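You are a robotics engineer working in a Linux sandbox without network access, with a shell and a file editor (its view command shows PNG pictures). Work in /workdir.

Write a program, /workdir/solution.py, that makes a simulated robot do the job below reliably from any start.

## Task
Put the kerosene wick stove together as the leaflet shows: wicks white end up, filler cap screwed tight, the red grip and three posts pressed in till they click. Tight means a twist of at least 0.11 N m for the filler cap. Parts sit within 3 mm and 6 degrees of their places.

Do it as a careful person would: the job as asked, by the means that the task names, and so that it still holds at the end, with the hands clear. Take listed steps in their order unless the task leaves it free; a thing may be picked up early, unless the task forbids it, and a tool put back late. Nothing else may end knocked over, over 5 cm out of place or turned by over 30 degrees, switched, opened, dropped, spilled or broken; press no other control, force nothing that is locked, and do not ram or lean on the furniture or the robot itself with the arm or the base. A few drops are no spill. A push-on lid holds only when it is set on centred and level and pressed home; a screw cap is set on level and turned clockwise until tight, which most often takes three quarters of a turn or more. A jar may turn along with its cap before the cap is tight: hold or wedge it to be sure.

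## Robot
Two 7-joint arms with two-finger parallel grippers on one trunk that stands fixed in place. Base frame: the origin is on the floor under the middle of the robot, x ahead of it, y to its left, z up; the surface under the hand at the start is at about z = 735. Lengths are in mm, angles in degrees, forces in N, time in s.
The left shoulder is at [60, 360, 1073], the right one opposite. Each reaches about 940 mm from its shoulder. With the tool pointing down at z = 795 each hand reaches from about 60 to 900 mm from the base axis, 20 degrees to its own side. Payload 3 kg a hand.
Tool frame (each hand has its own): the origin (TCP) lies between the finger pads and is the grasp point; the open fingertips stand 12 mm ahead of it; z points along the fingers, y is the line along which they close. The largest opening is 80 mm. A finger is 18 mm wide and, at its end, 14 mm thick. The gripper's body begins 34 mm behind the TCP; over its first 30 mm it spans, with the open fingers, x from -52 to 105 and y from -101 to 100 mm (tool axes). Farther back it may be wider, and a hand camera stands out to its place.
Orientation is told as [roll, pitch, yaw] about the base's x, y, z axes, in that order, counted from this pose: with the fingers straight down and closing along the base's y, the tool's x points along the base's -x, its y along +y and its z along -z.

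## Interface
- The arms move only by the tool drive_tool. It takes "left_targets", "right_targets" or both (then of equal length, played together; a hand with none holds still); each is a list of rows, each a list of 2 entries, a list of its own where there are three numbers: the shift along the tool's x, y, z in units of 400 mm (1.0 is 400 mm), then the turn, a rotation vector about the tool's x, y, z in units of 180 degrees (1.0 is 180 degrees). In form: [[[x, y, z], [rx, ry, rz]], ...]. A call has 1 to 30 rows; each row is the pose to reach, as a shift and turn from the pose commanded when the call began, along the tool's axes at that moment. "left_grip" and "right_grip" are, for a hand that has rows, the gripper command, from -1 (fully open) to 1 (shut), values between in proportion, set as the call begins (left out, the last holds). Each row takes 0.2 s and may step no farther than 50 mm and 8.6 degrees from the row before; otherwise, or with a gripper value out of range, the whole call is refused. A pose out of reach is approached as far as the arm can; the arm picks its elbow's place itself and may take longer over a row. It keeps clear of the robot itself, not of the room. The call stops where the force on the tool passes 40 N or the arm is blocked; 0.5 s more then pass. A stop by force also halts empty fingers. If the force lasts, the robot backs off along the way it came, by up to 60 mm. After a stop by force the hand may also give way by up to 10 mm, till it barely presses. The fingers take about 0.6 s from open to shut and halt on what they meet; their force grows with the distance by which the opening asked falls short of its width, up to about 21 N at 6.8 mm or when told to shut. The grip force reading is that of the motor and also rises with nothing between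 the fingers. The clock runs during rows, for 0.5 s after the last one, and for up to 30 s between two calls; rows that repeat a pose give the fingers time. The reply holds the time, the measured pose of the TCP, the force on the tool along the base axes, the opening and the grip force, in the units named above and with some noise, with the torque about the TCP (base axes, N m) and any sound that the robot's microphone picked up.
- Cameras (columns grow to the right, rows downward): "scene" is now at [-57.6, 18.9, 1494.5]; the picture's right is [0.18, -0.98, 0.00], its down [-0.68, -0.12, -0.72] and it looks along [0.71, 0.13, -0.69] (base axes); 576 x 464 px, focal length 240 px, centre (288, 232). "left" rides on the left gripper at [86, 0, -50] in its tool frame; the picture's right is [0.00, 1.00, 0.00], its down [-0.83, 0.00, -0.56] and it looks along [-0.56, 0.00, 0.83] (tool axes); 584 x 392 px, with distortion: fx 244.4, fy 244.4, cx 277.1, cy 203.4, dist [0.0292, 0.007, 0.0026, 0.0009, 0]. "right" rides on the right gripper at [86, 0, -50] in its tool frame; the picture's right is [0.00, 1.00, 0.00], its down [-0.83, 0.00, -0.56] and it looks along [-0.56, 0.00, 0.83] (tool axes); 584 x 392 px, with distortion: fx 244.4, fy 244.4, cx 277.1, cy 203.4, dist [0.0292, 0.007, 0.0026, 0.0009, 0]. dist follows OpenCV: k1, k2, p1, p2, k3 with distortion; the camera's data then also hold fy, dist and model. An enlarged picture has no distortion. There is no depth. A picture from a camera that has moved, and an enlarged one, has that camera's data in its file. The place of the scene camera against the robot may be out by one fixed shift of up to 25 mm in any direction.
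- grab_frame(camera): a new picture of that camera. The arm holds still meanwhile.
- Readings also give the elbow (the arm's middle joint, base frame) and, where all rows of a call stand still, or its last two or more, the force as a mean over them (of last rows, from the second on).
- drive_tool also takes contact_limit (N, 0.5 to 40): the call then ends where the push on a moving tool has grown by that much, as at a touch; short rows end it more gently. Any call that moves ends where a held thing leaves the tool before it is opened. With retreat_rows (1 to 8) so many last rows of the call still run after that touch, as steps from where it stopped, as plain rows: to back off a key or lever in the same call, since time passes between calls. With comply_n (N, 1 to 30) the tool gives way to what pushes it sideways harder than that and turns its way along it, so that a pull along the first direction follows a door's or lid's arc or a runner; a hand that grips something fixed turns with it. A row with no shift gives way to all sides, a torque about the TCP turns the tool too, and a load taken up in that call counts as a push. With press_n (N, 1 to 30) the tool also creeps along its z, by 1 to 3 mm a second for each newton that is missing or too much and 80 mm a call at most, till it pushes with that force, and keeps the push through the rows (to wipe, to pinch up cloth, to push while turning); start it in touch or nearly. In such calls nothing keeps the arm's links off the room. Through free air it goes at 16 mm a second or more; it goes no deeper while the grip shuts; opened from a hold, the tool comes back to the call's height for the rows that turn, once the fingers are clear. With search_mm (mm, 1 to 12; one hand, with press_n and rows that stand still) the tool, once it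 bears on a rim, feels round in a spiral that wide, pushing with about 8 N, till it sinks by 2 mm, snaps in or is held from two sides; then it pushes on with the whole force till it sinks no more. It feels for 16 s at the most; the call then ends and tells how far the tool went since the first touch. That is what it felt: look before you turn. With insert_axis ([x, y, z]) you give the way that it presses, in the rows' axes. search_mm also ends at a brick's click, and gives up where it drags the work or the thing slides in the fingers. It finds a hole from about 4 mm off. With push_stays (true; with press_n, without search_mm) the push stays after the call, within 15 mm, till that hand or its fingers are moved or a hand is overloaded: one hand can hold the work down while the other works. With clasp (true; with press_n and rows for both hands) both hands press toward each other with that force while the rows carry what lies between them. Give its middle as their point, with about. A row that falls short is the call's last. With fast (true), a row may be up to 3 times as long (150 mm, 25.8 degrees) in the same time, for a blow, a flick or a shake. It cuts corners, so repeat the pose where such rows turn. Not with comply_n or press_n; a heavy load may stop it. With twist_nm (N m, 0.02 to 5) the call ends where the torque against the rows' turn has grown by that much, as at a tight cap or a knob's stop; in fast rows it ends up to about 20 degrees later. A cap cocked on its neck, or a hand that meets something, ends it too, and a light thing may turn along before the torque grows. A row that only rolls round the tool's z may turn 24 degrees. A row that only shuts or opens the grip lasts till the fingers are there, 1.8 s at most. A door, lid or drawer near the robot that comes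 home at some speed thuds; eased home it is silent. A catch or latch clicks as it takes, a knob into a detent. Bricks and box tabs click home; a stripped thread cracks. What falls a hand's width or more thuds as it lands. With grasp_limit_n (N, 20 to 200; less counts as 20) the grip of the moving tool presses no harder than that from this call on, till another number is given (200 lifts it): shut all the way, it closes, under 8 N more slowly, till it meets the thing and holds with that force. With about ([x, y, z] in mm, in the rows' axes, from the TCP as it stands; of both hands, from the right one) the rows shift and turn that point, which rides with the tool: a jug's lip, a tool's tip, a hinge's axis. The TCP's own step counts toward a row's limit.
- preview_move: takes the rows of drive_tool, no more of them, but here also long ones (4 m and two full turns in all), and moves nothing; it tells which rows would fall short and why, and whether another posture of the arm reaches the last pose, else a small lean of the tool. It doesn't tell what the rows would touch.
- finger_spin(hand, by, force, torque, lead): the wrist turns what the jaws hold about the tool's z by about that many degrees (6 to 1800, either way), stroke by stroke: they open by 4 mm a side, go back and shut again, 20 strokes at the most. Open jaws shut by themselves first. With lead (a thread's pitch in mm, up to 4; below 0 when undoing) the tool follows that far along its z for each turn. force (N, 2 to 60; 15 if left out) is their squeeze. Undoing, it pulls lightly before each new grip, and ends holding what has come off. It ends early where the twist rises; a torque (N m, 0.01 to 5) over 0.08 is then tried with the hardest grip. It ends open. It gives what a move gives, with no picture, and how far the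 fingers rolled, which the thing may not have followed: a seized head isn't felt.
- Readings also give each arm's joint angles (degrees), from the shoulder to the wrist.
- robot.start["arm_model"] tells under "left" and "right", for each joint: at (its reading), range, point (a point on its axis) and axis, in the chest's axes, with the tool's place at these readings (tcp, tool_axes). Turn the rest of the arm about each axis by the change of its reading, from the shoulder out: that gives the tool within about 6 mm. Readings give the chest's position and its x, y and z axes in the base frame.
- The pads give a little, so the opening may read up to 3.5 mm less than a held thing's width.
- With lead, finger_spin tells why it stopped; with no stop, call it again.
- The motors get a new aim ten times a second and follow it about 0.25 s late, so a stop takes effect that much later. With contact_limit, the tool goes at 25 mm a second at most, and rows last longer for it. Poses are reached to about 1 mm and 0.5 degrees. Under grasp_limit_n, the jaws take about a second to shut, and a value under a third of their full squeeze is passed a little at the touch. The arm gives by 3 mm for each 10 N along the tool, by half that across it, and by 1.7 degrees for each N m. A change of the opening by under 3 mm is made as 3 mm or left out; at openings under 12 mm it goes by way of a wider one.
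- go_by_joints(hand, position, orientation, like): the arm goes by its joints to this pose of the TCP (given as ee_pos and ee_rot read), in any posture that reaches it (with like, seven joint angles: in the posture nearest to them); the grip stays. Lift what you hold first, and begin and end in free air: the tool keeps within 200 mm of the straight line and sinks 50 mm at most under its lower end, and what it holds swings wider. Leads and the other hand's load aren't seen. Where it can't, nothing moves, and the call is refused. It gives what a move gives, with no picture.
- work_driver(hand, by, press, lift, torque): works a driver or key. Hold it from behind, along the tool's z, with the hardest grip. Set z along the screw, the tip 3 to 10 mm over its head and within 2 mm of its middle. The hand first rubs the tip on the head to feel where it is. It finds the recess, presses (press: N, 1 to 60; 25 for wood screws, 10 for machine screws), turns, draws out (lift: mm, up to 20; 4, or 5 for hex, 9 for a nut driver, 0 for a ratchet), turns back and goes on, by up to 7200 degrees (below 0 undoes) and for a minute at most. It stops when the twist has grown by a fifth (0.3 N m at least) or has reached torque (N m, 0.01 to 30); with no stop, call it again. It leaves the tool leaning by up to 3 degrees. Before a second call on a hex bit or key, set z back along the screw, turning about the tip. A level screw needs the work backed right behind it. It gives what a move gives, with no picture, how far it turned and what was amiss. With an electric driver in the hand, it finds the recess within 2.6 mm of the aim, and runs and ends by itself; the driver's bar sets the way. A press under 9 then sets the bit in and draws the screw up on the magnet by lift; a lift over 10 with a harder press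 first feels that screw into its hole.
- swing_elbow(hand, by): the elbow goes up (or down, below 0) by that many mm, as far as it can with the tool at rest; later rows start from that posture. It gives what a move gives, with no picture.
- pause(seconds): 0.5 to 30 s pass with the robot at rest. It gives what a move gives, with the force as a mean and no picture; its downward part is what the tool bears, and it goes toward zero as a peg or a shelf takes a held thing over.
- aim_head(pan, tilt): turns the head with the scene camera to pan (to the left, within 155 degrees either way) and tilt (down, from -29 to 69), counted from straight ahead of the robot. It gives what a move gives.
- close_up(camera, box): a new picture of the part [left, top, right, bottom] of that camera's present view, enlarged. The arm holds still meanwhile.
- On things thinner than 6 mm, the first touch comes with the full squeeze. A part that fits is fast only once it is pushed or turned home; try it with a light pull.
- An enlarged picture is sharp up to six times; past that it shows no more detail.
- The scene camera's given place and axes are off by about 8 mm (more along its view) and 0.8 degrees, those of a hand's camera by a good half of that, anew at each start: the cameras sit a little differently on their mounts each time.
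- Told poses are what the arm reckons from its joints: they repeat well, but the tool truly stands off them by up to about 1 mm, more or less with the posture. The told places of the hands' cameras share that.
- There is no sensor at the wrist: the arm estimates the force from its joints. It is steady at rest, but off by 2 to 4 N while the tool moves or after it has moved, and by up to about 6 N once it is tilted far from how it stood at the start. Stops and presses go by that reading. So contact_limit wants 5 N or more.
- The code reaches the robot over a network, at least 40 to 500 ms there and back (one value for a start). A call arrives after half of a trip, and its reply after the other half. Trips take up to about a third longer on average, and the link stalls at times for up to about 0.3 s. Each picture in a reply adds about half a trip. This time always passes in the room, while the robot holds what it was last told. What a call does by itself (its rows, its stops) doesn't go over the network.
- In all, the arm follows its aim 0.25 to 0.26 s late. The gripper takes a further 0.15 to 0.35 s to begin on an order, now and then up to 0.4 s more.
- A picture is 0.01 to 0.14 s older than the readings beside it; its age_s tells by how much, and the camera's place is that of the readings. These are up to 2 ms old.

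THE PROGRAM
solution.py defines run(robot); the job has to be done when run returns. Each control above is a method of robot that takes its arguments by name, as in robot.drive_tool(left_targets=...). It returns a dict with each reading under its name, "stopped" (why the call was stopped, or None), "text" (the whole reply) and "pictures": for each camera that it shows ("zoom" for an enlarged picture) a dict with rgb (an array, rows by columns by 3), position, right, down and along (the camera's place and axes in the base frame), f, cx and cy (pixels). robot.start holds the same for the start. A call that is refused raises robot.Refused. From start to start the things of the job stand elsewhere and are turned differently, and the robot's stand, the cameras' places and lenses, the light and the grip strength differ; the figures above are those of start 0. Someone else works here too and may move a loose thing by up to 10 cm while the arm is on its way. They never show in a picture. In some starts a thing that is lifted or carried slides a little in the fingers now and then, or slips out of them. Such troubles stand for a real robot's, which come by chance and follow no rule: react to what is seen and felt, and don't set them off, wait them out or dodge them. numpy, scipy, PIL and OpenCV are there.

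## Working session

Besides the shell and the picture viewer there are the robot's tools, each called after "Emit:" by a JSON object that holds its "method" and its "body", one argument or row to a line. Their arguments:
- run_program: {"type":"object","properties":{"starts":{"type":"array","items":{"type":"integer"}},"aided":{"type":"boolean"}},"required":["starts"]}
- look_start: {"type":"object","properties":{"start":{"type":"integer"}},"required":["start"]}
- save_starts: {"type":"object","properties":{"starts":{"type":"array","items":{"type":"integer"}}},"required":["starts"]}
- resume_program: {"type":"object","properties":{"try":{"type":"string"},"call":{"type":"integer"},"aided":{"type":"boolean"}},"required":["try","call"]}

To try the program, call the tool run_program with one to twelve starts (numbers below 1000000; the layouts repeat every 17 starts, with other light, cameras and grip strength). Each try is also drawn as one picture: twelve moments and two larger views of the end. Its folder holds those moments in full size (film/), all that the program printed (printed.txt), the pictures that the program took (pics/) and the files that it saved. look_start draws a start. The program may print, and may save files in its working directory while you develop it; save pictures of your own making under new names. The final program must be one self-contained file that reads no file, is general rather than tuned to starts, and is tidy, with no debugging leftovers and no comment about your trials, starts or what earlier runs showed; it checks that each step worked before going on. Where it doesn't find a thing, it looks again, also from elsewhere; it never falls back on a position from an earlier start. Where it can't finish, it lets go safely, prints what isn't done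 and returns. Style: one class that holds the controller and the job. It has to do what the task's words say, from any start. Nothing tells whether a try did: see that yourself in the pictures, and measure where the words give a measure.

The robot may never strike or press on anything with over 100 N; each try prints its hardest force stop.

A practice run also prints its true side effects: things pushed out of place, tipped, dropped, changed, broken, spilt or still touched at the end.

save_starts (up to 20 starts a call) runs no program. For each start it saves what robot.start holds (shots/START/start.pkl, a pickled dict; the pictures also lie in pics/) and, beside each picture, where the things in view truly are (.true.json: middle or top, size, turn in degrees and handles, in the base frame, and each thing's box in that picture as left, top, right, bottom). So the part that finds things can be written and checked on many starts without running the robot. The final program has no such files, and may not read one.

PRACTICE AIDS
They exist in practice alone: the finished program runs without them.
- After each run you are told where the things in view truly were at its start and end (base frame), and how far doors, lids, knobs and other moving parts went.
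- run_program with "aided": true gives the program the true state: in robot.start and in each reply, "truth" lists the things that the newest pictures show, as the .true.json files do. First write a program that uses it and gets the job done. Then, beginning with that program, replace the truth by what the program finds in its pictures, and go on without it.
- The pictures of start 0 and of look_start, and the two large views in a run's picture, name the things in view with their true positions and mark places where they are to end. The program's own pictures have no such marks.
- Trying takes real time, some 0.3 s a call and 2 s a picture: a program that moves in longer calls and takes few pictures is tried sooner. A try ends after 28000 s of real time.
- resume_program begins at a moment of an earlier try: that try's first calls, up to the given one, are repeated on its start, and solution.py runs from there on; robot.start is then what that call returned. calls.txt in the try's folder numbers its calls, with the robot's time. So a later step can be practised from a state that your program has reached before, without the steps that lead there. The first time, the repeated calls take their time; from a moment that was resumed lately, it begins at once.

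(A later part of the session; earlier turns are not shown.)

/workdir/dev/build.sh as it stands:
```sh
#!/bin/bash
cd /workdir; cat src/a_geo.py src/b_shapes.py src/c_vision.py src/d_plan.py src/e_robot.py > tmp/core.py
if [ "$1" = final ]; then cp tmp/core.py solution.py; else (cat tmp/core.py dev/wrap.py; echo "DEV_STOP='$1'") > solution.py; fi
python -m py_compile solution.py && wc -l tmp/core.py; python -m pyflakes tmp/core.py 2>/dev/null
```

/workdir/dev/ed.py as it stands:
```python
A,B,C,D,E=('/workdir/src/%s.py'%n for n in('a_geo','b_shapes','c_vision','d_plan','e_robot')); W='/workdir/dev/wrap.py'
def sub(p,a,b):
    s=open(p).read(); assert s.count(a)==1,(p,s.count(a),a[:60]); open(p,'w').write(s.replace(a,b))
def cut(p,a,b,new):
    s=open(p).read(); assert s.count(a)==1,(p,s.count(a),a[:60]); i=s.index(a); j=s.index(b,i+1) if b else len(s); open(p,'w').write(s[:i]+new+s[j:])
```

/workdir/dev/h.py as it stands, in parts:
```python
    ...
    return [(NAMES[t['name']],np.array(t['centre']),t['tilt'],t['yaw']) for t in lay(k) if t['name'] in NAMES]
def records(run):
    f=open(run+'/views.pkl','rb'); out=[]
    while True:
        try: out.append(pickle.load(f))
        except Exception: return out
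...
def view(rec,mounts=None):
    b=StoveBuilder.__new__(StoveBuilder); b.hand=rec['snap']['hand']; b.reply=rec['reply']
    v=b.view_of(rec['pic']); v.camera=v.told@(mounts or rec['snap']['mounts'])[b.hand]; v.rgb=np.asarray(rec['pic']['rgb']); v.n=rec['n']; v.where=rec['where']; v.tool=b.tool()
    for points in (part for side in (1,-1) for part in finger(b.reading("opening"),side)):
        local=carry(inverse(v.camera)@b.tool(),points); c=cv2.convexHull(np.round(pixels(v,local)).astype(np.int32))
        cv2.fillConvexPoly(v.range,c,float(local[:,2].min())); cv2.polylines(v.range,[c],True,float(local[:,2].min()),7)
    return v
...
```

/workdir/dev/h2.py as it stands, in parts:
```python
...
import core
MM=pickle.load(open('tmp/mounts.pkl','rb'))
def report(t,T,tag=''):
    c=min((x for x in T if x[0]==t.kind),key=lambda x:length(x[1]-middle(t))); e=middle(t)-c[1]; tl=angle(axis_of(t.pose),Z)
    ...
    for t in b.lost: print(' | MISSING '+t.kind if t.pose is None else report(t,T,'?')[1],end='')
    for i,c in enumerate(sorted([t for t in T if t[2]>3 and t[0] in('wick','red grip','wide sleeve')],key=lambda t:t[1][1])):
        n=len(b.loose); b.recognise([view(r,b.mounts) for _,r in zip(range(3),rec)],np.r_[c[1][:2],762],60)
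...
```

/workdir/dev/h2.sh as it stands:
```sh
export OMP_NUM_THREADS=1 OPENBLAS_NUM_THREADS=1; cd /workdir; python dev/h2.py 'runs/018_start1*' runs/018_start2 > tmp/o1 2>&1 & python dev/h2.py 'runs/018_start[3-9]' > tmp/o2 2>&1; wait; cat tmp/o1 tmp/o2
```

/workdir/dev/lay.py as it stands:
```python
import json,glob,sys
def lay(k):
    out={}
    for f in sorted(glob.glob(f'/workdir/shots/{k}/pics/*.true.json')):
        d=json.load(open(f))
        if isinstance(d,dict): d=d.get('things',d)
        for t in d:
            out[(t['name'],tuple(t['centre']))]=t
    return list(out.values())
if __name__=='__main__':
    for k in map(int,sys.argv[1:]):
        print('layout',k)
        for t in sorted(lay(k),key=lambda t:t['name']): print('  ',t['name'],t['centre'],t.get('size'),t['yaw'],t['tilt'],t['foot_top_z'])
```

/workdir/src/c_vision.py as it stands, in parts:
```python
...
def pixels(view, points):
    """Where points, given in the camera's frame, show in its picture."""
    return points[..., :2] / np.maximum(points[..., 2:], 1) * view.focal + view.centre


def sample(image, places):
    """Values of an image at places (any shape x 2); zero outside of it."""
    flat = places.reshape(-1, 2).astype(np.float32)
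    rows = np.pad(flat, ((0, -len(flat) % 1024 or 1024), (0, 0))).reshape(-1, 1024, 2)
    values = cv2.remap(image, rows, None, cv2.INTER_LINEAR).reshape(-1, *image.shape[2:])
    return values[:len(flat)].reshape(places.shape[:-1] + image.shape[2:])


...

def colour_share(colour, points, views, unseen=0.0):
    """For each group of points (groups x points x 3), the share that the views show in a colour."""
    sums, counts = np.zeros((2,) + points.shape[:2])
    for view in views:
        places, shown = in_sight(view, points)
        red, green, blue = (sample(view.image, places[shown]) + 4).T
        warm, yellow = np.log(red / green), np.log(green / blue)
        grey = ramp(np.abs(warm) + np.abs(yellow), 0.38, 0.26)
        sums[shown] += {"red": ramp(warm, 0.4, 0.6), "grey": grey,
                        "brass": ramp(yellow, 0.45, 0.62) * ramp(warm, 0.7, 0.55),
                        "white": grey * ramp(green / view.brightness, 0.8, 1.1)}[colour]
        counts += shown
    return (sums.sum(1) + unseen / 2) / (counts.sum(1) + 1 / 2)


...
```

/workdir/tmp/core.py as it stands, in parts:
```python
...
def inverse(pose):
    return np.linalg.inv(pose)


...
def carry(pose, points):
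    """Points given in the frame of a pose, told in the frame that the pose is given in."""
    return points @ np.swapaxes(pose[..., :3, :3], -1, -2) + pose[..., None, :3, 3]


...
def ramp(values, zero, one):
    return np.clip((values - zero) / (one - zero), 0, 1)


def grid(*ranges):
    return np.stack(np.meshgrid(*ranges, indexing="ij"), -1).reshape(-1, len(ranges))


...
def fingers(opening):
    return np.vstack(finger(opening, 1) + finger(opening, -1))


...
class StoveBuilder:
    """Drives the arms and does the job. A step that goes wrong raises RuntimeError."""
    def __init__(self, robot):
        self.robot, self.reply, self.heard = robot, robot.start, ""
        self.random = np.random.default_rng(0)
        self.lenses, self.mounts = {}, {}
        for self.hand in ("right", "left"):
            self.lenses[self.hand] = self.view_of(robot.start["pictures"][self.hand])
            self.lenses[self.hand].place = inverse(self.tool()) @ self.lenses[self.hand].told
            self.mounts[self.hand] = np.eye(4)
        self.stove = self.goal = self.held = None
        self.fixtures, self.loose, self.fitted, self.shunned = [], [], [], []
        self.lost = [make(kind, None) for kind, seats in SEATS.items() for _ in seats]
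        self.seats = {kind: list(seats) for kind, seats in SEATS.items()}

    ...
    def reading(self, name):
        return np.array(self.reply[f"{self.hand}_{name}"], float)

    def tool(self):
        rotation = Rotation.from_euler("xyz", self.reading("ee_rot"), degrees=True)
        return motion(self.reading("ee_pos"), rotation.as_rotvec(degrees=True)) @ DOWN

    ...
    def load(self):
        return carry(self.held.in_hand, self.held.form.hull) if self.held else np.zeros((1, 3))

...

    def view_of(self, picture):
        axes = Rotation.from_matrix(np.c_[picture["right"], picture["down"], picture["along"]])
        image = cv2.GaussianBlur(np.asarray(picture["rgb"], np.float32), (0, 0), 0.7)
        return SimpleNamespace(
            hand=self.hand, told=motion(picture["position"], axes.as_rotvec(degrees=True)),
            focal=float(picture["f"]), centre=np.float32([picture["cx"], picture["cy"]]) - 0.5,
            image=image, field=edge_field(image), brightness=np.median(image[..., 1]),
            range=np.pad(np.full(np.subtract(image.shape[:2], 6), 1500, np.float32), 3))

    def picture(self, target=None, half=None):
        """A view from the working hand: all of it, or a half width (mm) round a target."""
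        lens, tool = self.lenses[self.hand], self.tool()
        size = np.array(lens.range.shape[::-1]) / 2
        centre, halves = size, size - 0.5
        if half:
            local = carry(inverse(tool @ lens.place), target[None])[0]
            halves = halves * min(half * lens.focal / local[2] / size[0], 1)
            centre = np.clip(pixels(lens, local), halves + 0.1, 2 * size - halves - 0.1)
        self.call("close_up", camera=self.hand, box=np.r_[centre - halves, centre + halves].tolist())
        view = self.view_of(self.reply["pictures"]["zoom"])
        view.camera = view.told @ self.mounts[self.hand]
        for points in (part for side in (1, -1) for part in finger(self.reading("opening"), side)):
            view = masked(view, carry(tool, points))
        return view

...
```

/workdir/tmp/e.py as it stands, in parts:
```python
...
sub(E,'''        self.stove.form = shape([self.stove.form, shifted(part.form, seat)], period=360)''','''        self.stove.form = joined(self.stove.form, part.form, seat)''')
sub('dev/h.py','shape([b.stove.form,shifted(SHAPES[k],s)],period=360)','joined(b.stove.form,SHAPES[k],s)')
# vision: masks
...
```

View /workdir/tmp/a.png

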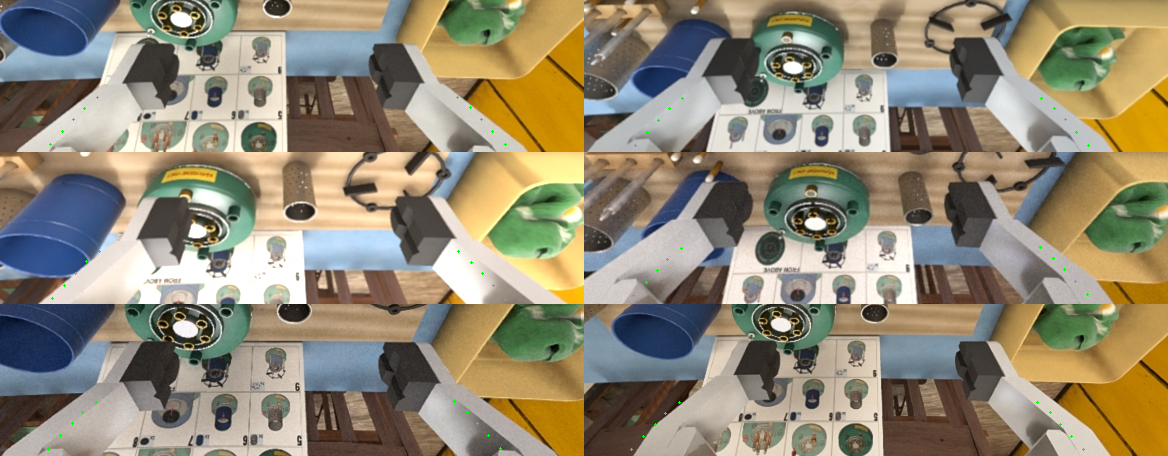

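```bash
cd /workdir; python - <<'EOF'
import sys; sys.path.insert(0,'dev')
from ed import *
sub(E,'''            self.lenses[self.hand] = self.view_of(robot.start["pictures"][self.hand])
            self.lenses[self.hand].place = inverse(self.tool()) @ self.lenses[self.hand].told
            self.mounts[self.hand] = np.eye(4)
''','''            lens = self.lenses[self.hand] = self.view_of(robot.start["pictures"][self.hand])
            lens.place, self.mounts[self.hand] = inverse(self.tool()) @ lens.told, np.eye(4)
            lens.white = white_of(lens, self.reading("opening"))
''')
sub(E,'''    def view_of(self, picture):''','''    def view_of(self, picture, white=1):''')
sub(E,'''np.asarray(picture["rgb"], np.float32), (0, 0), 0.7)''','''np.float32(picture["rgb"]) / white, (0, 0), 0.7)''')
sub(E,'''self.view_of(self.reply["pictures"]["zoom"])''','''self.view_of(self.reply["pictures"]["zoom"], lens.white)''')
sub(C,'''def colour_share(''','''def white_of(lens, opening):
    """The colour cast of a hand camera, from how it shows the light grey roots of the fingers."""
    points = grid([11], np.outer((1, -1), opening / 2 + np.arange(9, 16, 2)).ravel(), (-16, -20, -24))
    colours = sample(lens.image, pixels(lens, carry(inverse(lens.place), points))) + 4
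    return np.clip(np.median(colours / colours[:, 1:2], 0), 0.8, 1.25)


def colour_share(''')
sub(C,'np.abs(yellow), 0.38, 0.26)','np.abs(yellow), 0.34, 0.22)')
sub(C,'ramp(yellow, 0.45, 0.62) * ramp(warm, 0.7, 0.55)','ramp(yellow, 0.42, 0.58) * ramp(warm, 0.68, 0.53)')
sub('dev/h.py','''v=b.view_of(rec['pic']);''','''v=b.view_of(rec['pic'],rec['white'][b.hand]);''')
sub('dev/h.py','''    f=open(run+'/views.pkl','rb'); out=[]
    while True:
        try: out.append(pickle.load(f))''','''    f=open(run+'/views.pkl','rb'); out=[]; white={}
    for hand in('left','right'):
        lens=StoveBuilder.view_of(SimpleNamespace(hand=hand),dict(_S['pictures'][hand],rgb=cv2.imread(run+'/pics/000_%s.png'%hand)[...,::-1]))
        b=StoveBuilder.__new__(StoveBuilder); b.hand=hand; b.reply=_S; lens.place=inverse(b.tool())@lens.told; white[hand]=white_of(lens,80)
    while True:
        try: out.append(dict(pickle.load(f),white=white))''')
sub('dev/h.py','''def records(run):''','''_S=pickle.load(open('/workdir/shots/0/start.pkl','rb'))
def records(run):''')
sub('dev/h2.py',"MM=pickle.load(open('tmp/mounts.pkl','rb'))\n","")
sub('dev/h2.py',"for i,c in enumerate(sorted([t for t in T if t[2]>3","for i,c in enumerate(sorted([t for t in T if '018' in run and t[2]>3")
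EOF
dev/build.sh ""; export OMP_NUM_THREADS=1 OPENBLAS_NUM_THREADS=1; (python dev/h2.py runs/020_start29 runs/020_start17 runs/020_start19 > tmp/o1 2>&1 & python dev/h2.py runs/020_start20 runs/020_start22 runs/020_start23 > tmp/o2 2>&1; wait); cat tmp/o1 tmp/o2
```

```text
1544 tmp/core.py
start29 83s 0 49 49 48 0 63 51 47 43 | ?red gr e1,0,-0 t90@174/90 b0.53 | ?wick e1,0,-0 t90@179/90 b0.38 | ?wick e1,0,-0 t90@-179/90 b0.38 | ?wide s e-0,1,-1 t12@-84/11 b0.41 LOST ['red grip', 'wick', 'wick', 'wide sleeve']
start17 40s 59 47 51 51 44 60 54 48 45 LOST []
start19 64s 0 51 49 54 49 63 50 49 40 | ?red gr e0,-0,-0 t90@156/90 b0.49 | ?wick e0,1,-0 t90@-177/90 b0.37 LOST ['red grip', 'wick']
start20 52s 62 50 51 56 47 61 57 50 43 | ?wick e0,1,-0 t90@180/90 b0.38 LOST ['wick']
start22 60s 57 45 46 49 46 60 51 48 39 | wick e2,-2,-0 t0/0 b0.55 | wick e2,-1,-0 t0/0 b0.52 | ?wick e1,-1,-0 t90@177/90 b0.31 LOST ['wick']
start23 70s 0 48 48 53 44 60 51 49 41 | ?red gr e0,-1,-0 t90@175/87 b0.44 | ?wick e0,1,0 t70@113/72 b0.45 | ?wick e1,-1,-0 t44@1/46 b0.45 LOST ['red grip', 'wick', 'wick']
```

```bash
cd /workdir; grep -h 'preview' runs/020_*/log.txt | cut -c1-330; grep -h 'checked' runs/020_start23/log.txt | cut -c1-170 | head; python - <<'EOF'
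import pickle,numpy as np
np.set_printoptions(precision=1,suppress=True)
S=pickle.load(open('/workdir/shots/0/start.pkl','rb'))
m=S['arm_model']['left']
print(m.keys() if isinstance(m,dict) else m)
for k,v in m.items(): print(k,v if k!='joints' else '\n'.join(map(str,v)))
EOF
```

```text
  286  123    preview 25 left hand would fall short: row 20, 21, 22, 23, 24, 25 (row 20: joint 2, 7 at its end (1 is at the shoulder); short by 10.0 mm and 31.0 degrees; another posture of the arm reaches the last pose)
  441  183    preview 25 left hand would fall short: row 20, 21, 22, 23, 24, 25 (row 20: joint 2, 7 at its end (1 is at the shoulder); short by 19.0 mm and 28.0 degrees; no clear posture reaches the last pose from here; it does with the tool turned by [8.0, 0.0, 13.0] degrees about th
  192  101    checked #97 left  cost2.3 grasp[ 0.   0.  15.2] t0 pick- put[720 139 811|t0@-127 r86 s611] 
  269  126   checked #126 right red grip cost22.8 grasp[-5.   0.  23.6] t40 pick[551 166 752|t50@-7 r70 s591] put[739 41 825|t40@28 r-47 s606] 
  301  136   checked #142 left red grip cost24.1 grasp[-5.   0.  23.6] t40 pick[551 166 752|t50@-7 r-115 s397] put[739 41 825|t40@28 r108 s606] 
  338  149   checked #146 right red grip cost25.8 grasp[-5.   0.  23.6] t40 pick[551 166 752|t50@-7 r69 s591] put[739 41 825|t40@28 r-47 s606] 
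  385  161   checked #163 right red grip cost28.8 grasp[-5.   0.  23.6] t40 pick[551 166 752|t50@-7 r70 s590] put[739 41 825|t40@28 r-47 s606] 
  418  174   checked #179 left red grip cost29.1 grasp[-5.   0.  23.6] t40 pick[551 166 752|t50@-7 r-115 s397] put[739 41 825|t40@28 r108 s606] 
  472  197   checked #186 right red grip cost31.8 grasp[-5.   0.  23.6] t40 pick[551 166 752|t50@-7 r69 s592] put[739 41 825|t40@28 r-47 s606] 
  525  214   checked #203 right red grip cost24.4 grasp[ 8.   0.  20.6] t60 pick[554 165 755|t30@-7 r-107 s601] put[607 270 768|t60@-0 r75 s685] ASIDE
  552  233   checked #216 left red grip cost34.1 grasp[-5.   0.  23.6] t40 pick[551 166 752|t50@-8 r-116 s397] put[739 41 825|t40@28 r108 s606] 
  604  248   checked #221 right red grip cost34.8 grasp[-5.   0.  23.6] t40 pick[551 166 752|t50@-8 r68 s592] put[739 41 825|t40@28 r-47 s606] 
dict_keys(['at', 'range', 'point', 'axis', 'slides', 'tcp', 'tool_axes'])
at [5.43, -4.77, 3.62, 119.93, 0.32, 64.9, 8.91]
range [[-164.0, 164.0], [-99.0, 99.0], [-164.0, 164.0], [6.0, 174.0], [-164.0, 164.0], [-33.0, 179.0], [-209.0, 119.0]]
point [[60.0, 360.0, 0.0], [60.0, 360.0, 0.0], [33.8, 362.5, 314.9], [115.0, 349.5, 321.8], [493.0, 289.9, 233.1], [493.0, 289.9, 233.1], [579.8, 276.3, 126.0]]
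axis [[0.0, 0.0, -1.0], [0.0946, 0.9955, 0.0], [0.0828, -0.0079, -0.9965], [0.1571, 0.9876, 0.0053], [-0.8942, 0.14, 0.4253], [0.1548, 0.988, 0.0002], [0.0011, -0.0004, 1.0]]
slides [False, False, False, False, False, False, False]
tcp [579.7, 276.3, 26.0]
tool_axes [[-1.0, -0.0002, 0.0011], [-0.0002, 1.0, 0.0004], [-0.0011, 0.0004, -1.0]]
```

```bash
cd /workdir && ls && ls dev src runs | head -120 && wc -l src/* && cat dev/build.sh
```

```text
__pycache__
dev
pics
runs
shots
solution.py
src
start0
tmp
dev:
__pycache__
ba0.py
ba1.py
build.sh
collect.py
ed.py
fitc.py
h.py
h0.py
h1.py
h2.py
h2.sh
h3.py
h4.py
h5.py
h6.py
h7.py
h8.py
h9.py
kin.py
lay.py
lg.sh
lib.py
mont.py
p0.py
plan_plot.py
sheet.py
show.py
v.py
v0.py
v1.py
v2.py
v3.py
v4.py
w0.py
w1.py
wrap.py

runs:
002_start1
003_start0
004_start0
005_start0
006_start0
007_start0
007_start1
007_start7
007_start8
008_start15
009_start15
009_start32
009_start49
009_start66
010_start26
010_start43
010_start60
010_start9
011_start26
011_start43
011_start60
011_start9
012_start60
013_start60
014_start9
015_start0
015_start1
015_start10
015_start11
015_start2
015_start3
015_start4
015_start5
015_start6
015_start7
015_start8
015_start9
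016_start12
016_start6
017_start12
017_start6
018_start10
018_start11
018_start12
018_start13
018_start16
018_start2
018_start3
018_start4
018_start5
018_start6
018_start7
018_start9
019_start0
019_start1
019_start3
019_start6
020_start17
020_start19
020_start20
020_start22
020_start23
020_start29

src:
a_geo.py
b_shapes.py
c_vision.py
d_plan.py
e_robot.py
  117 src/a_geo.py
  153 src/b_shapes.py
  370 src/c_vision.py
  224 src/d_plan.py
  680 src/e_robot.py
 1544 total
#!/bin/bash
cd /workdir; cat src/a_geo.py src/b_shapes.py src/c_vision.py src/d_plan.py src/e_robot.py > tmp/core.py
if [ "$1" = final ]; then cp tmp/core.py solution.py; else (cat tmp/core.py dev/wrap.py; echo "DEV_STOP='$1'") > solution.py; fi
python -m py_compile solution.py && wc -l tmp/core.py; python -m pyflakes tmp/core.py 2>/dev/null
```

```bash
cd /workdir && cat src/a_geo.py src/b_shapes.py
```

```text
"""Puts the kerosene wick stove together with two arms and their hand cameras.

The cameras are calibrated on the tank and the racks, and the parts are found by matching their
edges in many pictures. Grasps and paths are checked against a height map of all that was found.

Lengths are in mm and angles in degrees. A pose is a 4 x 4 matrix, or a stack of them. A part's
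own frame lies in the middle of its underside, with z pointing up when the part is in its place.
"""
from contextlib import suppress
from functools import cache, partial
from types import SimpleNamespace

import cv2
import numpy as np
from scipy.linalg import block_diag
from scipy.spatial.distance import cdist
from scipy.spatial.transform import Rotation

X, Y, Z = np.eye(3)


# ---------------------------------------------------------------------------------- poses

def motion(offset=(0, 0, 0), rotation=(0, 0, 0)):
    """The poses with these offsets and rotation vectors."""
    offset, rotation = np.asarray(offset, float), np.asarray(rotation, float)
    matrices = Rotation.from_rotvec(np.radians(rotation).reshape(-1, 3)).as_matrix()
    pose = np.tile(np.eye(4), np.broadcast_shapes(offset.shape, rotation.shape)[:-1] + (1, 1))
    pose[..., :3, :3] = matrices.reshape(rotation.shape + (3,))
    pose[..., :3, 3] = offset
    return pose


def turn(axis, angles):
    return motion(rotation=np.multiply.outer(angles, axis))


def rise(heights):
    return motion(np.multiply.outer(heights, Z))


def inverse(pose):
    return np.linalg.inv(pose)


def spot(pose):
    return pose[..., :3, 3]


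def axis_of(pose):
    return pose[..., :3, 2]


def rotation_of(pose):
    return np.degrees(Rotation.from_matrix(pose[..., :3, :3]).as_rotvec())


def carry(pose, points):
    """Points given in the frame of a pose, told in the frame that the pose is given in."""
    return points @ np.swapaxes(pose[..., :3, :3], -1, -2) + pose[..., None, :3, 3]


def length(vectors):
    return np.linalg.norm(vectors, axis=-1)


def unit(vectors):
    return vectors / np.maximum(length(vectors), 1e-9)[..., None]


def angle(a, b):
    return np.degrees(np.arccos(np.clip(np.sum(unit(a) * unit(b), -1), -1, 1)))


def swing(a, b):
    """The shortest rotation vector that turns the direction a into b."""
    return unit(np.cross(a, b)) * angle(a, b)[..., None]


def bearing(vectors):
    return np.degrees(np.arctan2(vectors[..., 1], vectors[..., 0]))


def polar(radius, angles, z=0.0):
    a = np.radians(angles)
    return np.stack(np.broadcast_arrays(radius * np.cos(a), radius * np.sin(a), z), -1)


def wrap(angles):
    return (angles + 180) % 360 - 180


def ramp(values, zero, one):
    return np.clip((values - zero) / (one - zero), 0, 1)


def grid(*ranges):
    return np.stack(np.meshgrid(*ranges, indexing="ij"), -1).reshape(-1, len(ranges))


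def spread(low, high, step):
    return np.linspace(low, high, int(np.ceil((high - low) / step)) + 1)


def box(low, high, step=2.0):
    """Points on the faces of a box."""
    points = grid(*(spread(a, b, step) for a, b in zip(low, high)))
    return points[(np.isclose(points, low) | np.isclose(points, high)).any(1)]


def apart(points, distance, count):
    """Indices of the first so many points that keep a distance from each other."""
    left, chosen = np.arange(len(points)), []
    while len(left) and len(chosen) < count:
        chosen.append(left[0])
        left = left[length(points[left] - points[left[0]]) > distance]
    return np.array(chosen, int)


# --------------------------------------------------------------------------------- shapes

def piece(edges, skin, tubes=()):
    """Points on the edges that show, points on the surface, and the tubes that hide things.

    An edge point is a row of: its centre, its radius, the way out from the centre (zero on a
    tube's side, where that depends on the eye) and its face (1 up, -1 down, 0 a side, 2 a hole).
    A tube is a row of: the middle of its underside, its height, its radius and that of its bore.
    """
    return SimpleNamespace(edges=np.reshape(edges, (-1, 7)).astype(np.float32), skin=skin,
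                           tubes=np.reshape(tubes, (-1, 6)))


def tube(radius, low, high, edges="", bore=0.0, at=0 * Z):
    """An upright cylinder. Edges that show: t(op), b(ottom), s(ides), h(ole in the top)."""
    rows = []
    for mark, r, z, face in (("t", radius, high, 1), ("b", radius, low, -1), ("h", bore, high, 2)):
        if mark in edges:
            ways = polar(1, np.linspace(0, 360, int(min(10 + r, 56)), endpoint=False))
            rows += [[*(at + z * Z), r, *way[:2], face] for way in ways]
    if "s" in edges:
        heights = np.linspace(low, high, int(np.clip((high - low) / 4, 2, min(radius, 14))) + 2)[1:-1]
        rows += [[*(at + z * Z), r, 0, 0, 0] for r in (radius, -radius) for z in heights]
    rings = [(radius, z) for z in spread(low, high, 2)]
    rings += [(r, z) for r in spread(bore, radius, 1.5) for z in (low, high)]
    skin = np.vstack([at + polar(r, spread(0, 360, 100 / max(r, 1)), z) for r, z in rings])
    return piece(rows, skin, [*(at + low * Z), high - low, radius, bore])


def slab(low, high, top, step=None, yaw=0):
    """A flat top between two corners. With a step, its edges show."""
    pose, rows = turn(Z, yaw), []
    for x, y, _ in box((*low, 0), (*high, 0), step) if step else ():
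        way = np.isclose((x, y), high) * 1.0 - np.isclose((x, y), low)
        if np.isclose(length(way), 1):
            rows.append([*pose[:3, :3] @ (x, y, top), 0, *pose[:2, :2] @ way, 1])
    return piece(rows, carry(pose, box((*low, top), (*high, top))))


def shifted(whole, offset):
    return piece(whole.edges + np.r_[offset, 0, 0, 0, 0], whole.skin + offset,
                 whole.tubes + np.r_[offset, 0, 0, 0])


def shape(pieces, period=None, paint=(), marks=()):
    """What a thing looks like and the room that it takes.

    It looks the same again after a turn by the period, or after any turn if there is none. Its
    paint gives the colours that show at some points, or heights along its axis. Its marks are
    faint edges that tell its ends apart.
    """
    form = SimpleNamespace(**{key: np.vstack([getattr(p, key) for p in pieces])
                              for key in ("edges", "skin", "tubes")})
    form.period = period
    form.paint = {colour: places if np.ndim(places) > 1 else np.outer(places, Z)
                  for colour, places in dict(paint).items()}
    form.marks = marks and shape(marks)
    form.height, form.radius = form.skin[:, 2].max(), length(form.skin[:, :2]).max()
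    cells = np.round(form.skin / np.clip(form.radius / 4, 3, 8))
    form.hull = form.skin[np.unique(cells, axis=0, return_index=True)[1]]
    return form


def joined(whole, part, seat):
    """The shape of a whole with a part on it. What lies deep in the part's bore is too dark to see."""
    radii, heights = length(whole.edges[:, :2]) + np.abs(whole.edges[:, 3]), whole.edges[:, 2] - seat[2]
    dark = (radii < part.tubes[0, 5]) & (heights > -5) & (heights < part.height - 30)
    return shape([piece(whole.edges[~dark], whole.skin, whole.tubes), shifted(part, seat)], period=360)


def make(kind, pose, form=None):
    return SimpleNamespace(kind=kind, form=form or SHAPES[kind], pose=pose, searches=0, fast=False,
                           jammed=False)


def middle(thing):
    return spot(thing.pose @ rise(thing.form.height / 2))


def skin_of(things):
    return np.vstack([np.zeros((0, 3))] + [carry(thing.pose, thing.form.skin) for thing in things])


def among(thing, things):
    return any(thing is other for other in things)


def is_upright(thing):
    return angle(axis_of(thing.pose), Z) < 5


def gap_between(a, b):
    return cdist(carry(a.pose, a.form.hull), carry(b.pose, b.form.hull)).min()


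def overlap(a, b):
    """Whether much of one thing would lie inside the other."""
    x, y, z = carry(inverse(b.pose) @ a.pose, a.form.hull).T
    tubes = b.form.tubes.T[..., None]
    radii = np.hypot(x - tubes[0], y - tubes[1])
    inside = (radii < tubes[4]) & (radii >= tubes[5]) & (z > tubes[2]) & (z < tubes[2] + tubes[3])
    return inside.any(0).mean() > 0.08


TABLE, BOARD = 735.0, 747.0
THIRDS, SIXTHS = np.arange(0, 360, 120), np.arange(0, 360, 60)
NECK, SPINDLE = polar(87, 180), polar(87, -60)
SHAPES = {
    "tank": shape(
        [tube(106, 0, 42), tube(98, 42, 49), tube(20.4, 49, 64, "t"),
         tube(46.7, 49, 58.8, "h", 45.3), tube(59.8, 49, 60, "th", 57.8),
         tube(9.4, 49, 62.2, "th", 7.8, NECK), tube(6.7, 49, 53.8, "t", at=SPINDLE),
         tube(2.5, 53, 66, at=SPINDLE)]
        + [tube(9, 49, 70, "th", 7.5, at) for at in polar(36, SIXTHS)]
        + [tube(10.8, 49, 68, "th", 9, at) for at in polar(84, THIRDS)], period=360),
    "neck": shape([tube(9.4, 0, 13.2)]),
    "racks": shape(
        [slab((-35, -125), (-5, 125), 15, 8), slab((33, -125), (67, 5), 24, 8)]
        + [tube(6.8, 14, 15, "t", at=at) for at in grid([-20], range(-105, 106, 42), [0])]
        + [tube(15, 0, 14.5, at=at) for at in grid([-20], range(-105, 106, 21), [0])]
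        + [tube(17, 0, 23.5, at=at) for at in grid([50], range(-105, 0, 45), [0])],
        period=360),
    "wick": shape([tube(5.8, 0, 36, "bst"), tube(5.4, 36, 44, "s"), tube(4.6, 44, 45.6, "t")],
                  paint={"brass": (6, 14, 22), "white": (42, 45)}),
    "filler cap": shape([tube(14.5, 0, 16.8, "bst")], paint={"brass": (3, 9, 15)}),
    "red grip": shape([tube(11.9, 0, 18.8, "bst")], marks=[tube(12, 13.3, 18.8, "b")],
                      paint={"red": polar(10.7, range(0, 360, 15), (1.2, 17.6) * 12)}),
    "narrow sleeve": shape([tube(25.8, 0, 84, "bsth", 22.8)]),
    "wide sleeve": shape([tube(51.5, 0, 90, "bsth", 49.1)]),
    "drum": shape([tube(65.5, 0, 108, "bsth", 62)]),
    "spreader": shape([tube(21, 0, 6), tube(28.8, 6, 9.5, "t"), tube(7.6, 9.5, 27, "st")],
                      paint={"grey": (2, 9, 20)}),
    "post": shape([tube(7, 0, 12, "bs"), tube(7, 12, 70), tube(7, 70, 120.8, "st"),
                   tube(4, 120.8, 130, "s"), tube(2, 130, 134)], paint={"grey": (95, 110, 125)}),
    "pan support": shape(
        [tube(85.6, 0.5, 3.5, "th", 79.4)]
        + [tube(11.5, 0, 8, "th", 4.7, at) for at in polar(84, THIRDS)]
        + [slab((35, -3), (94, 3), 22.5, 6, yaw) for yaw in THIRDS + 60],
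        period=120, paint={"grey": polar(82.5, range(15, 360, 30), 3)}),
    # The board, with the leaflet behind it and the tub beside it.
    "bench": shape([slab((-170, -440), (170, 440), 0), slab((180, -190), (300, 260), 320),
                    slab((-110, 470), (300, 750), 160)]),
}
RACKS = np.array([-120.0, -250, 0])  # in the board's frame

# Where the parts belong in the tank's frame, in the order of the leaflet's steps.
SEATS = {
    "red grip": [SPINDLE + 54 * Z], "filler cap": [NECK + 56 * Z], "wick": polar(36, SIXTHS, 50),
    "narrow sleeve": [50 * Z], "wide sleeve": [50 * Z], "drum": [50 * Z], "spreader": [126 * Z],
    "post": polar(84, THIRDS, 50), "pan support": [171 * Z],
}
```

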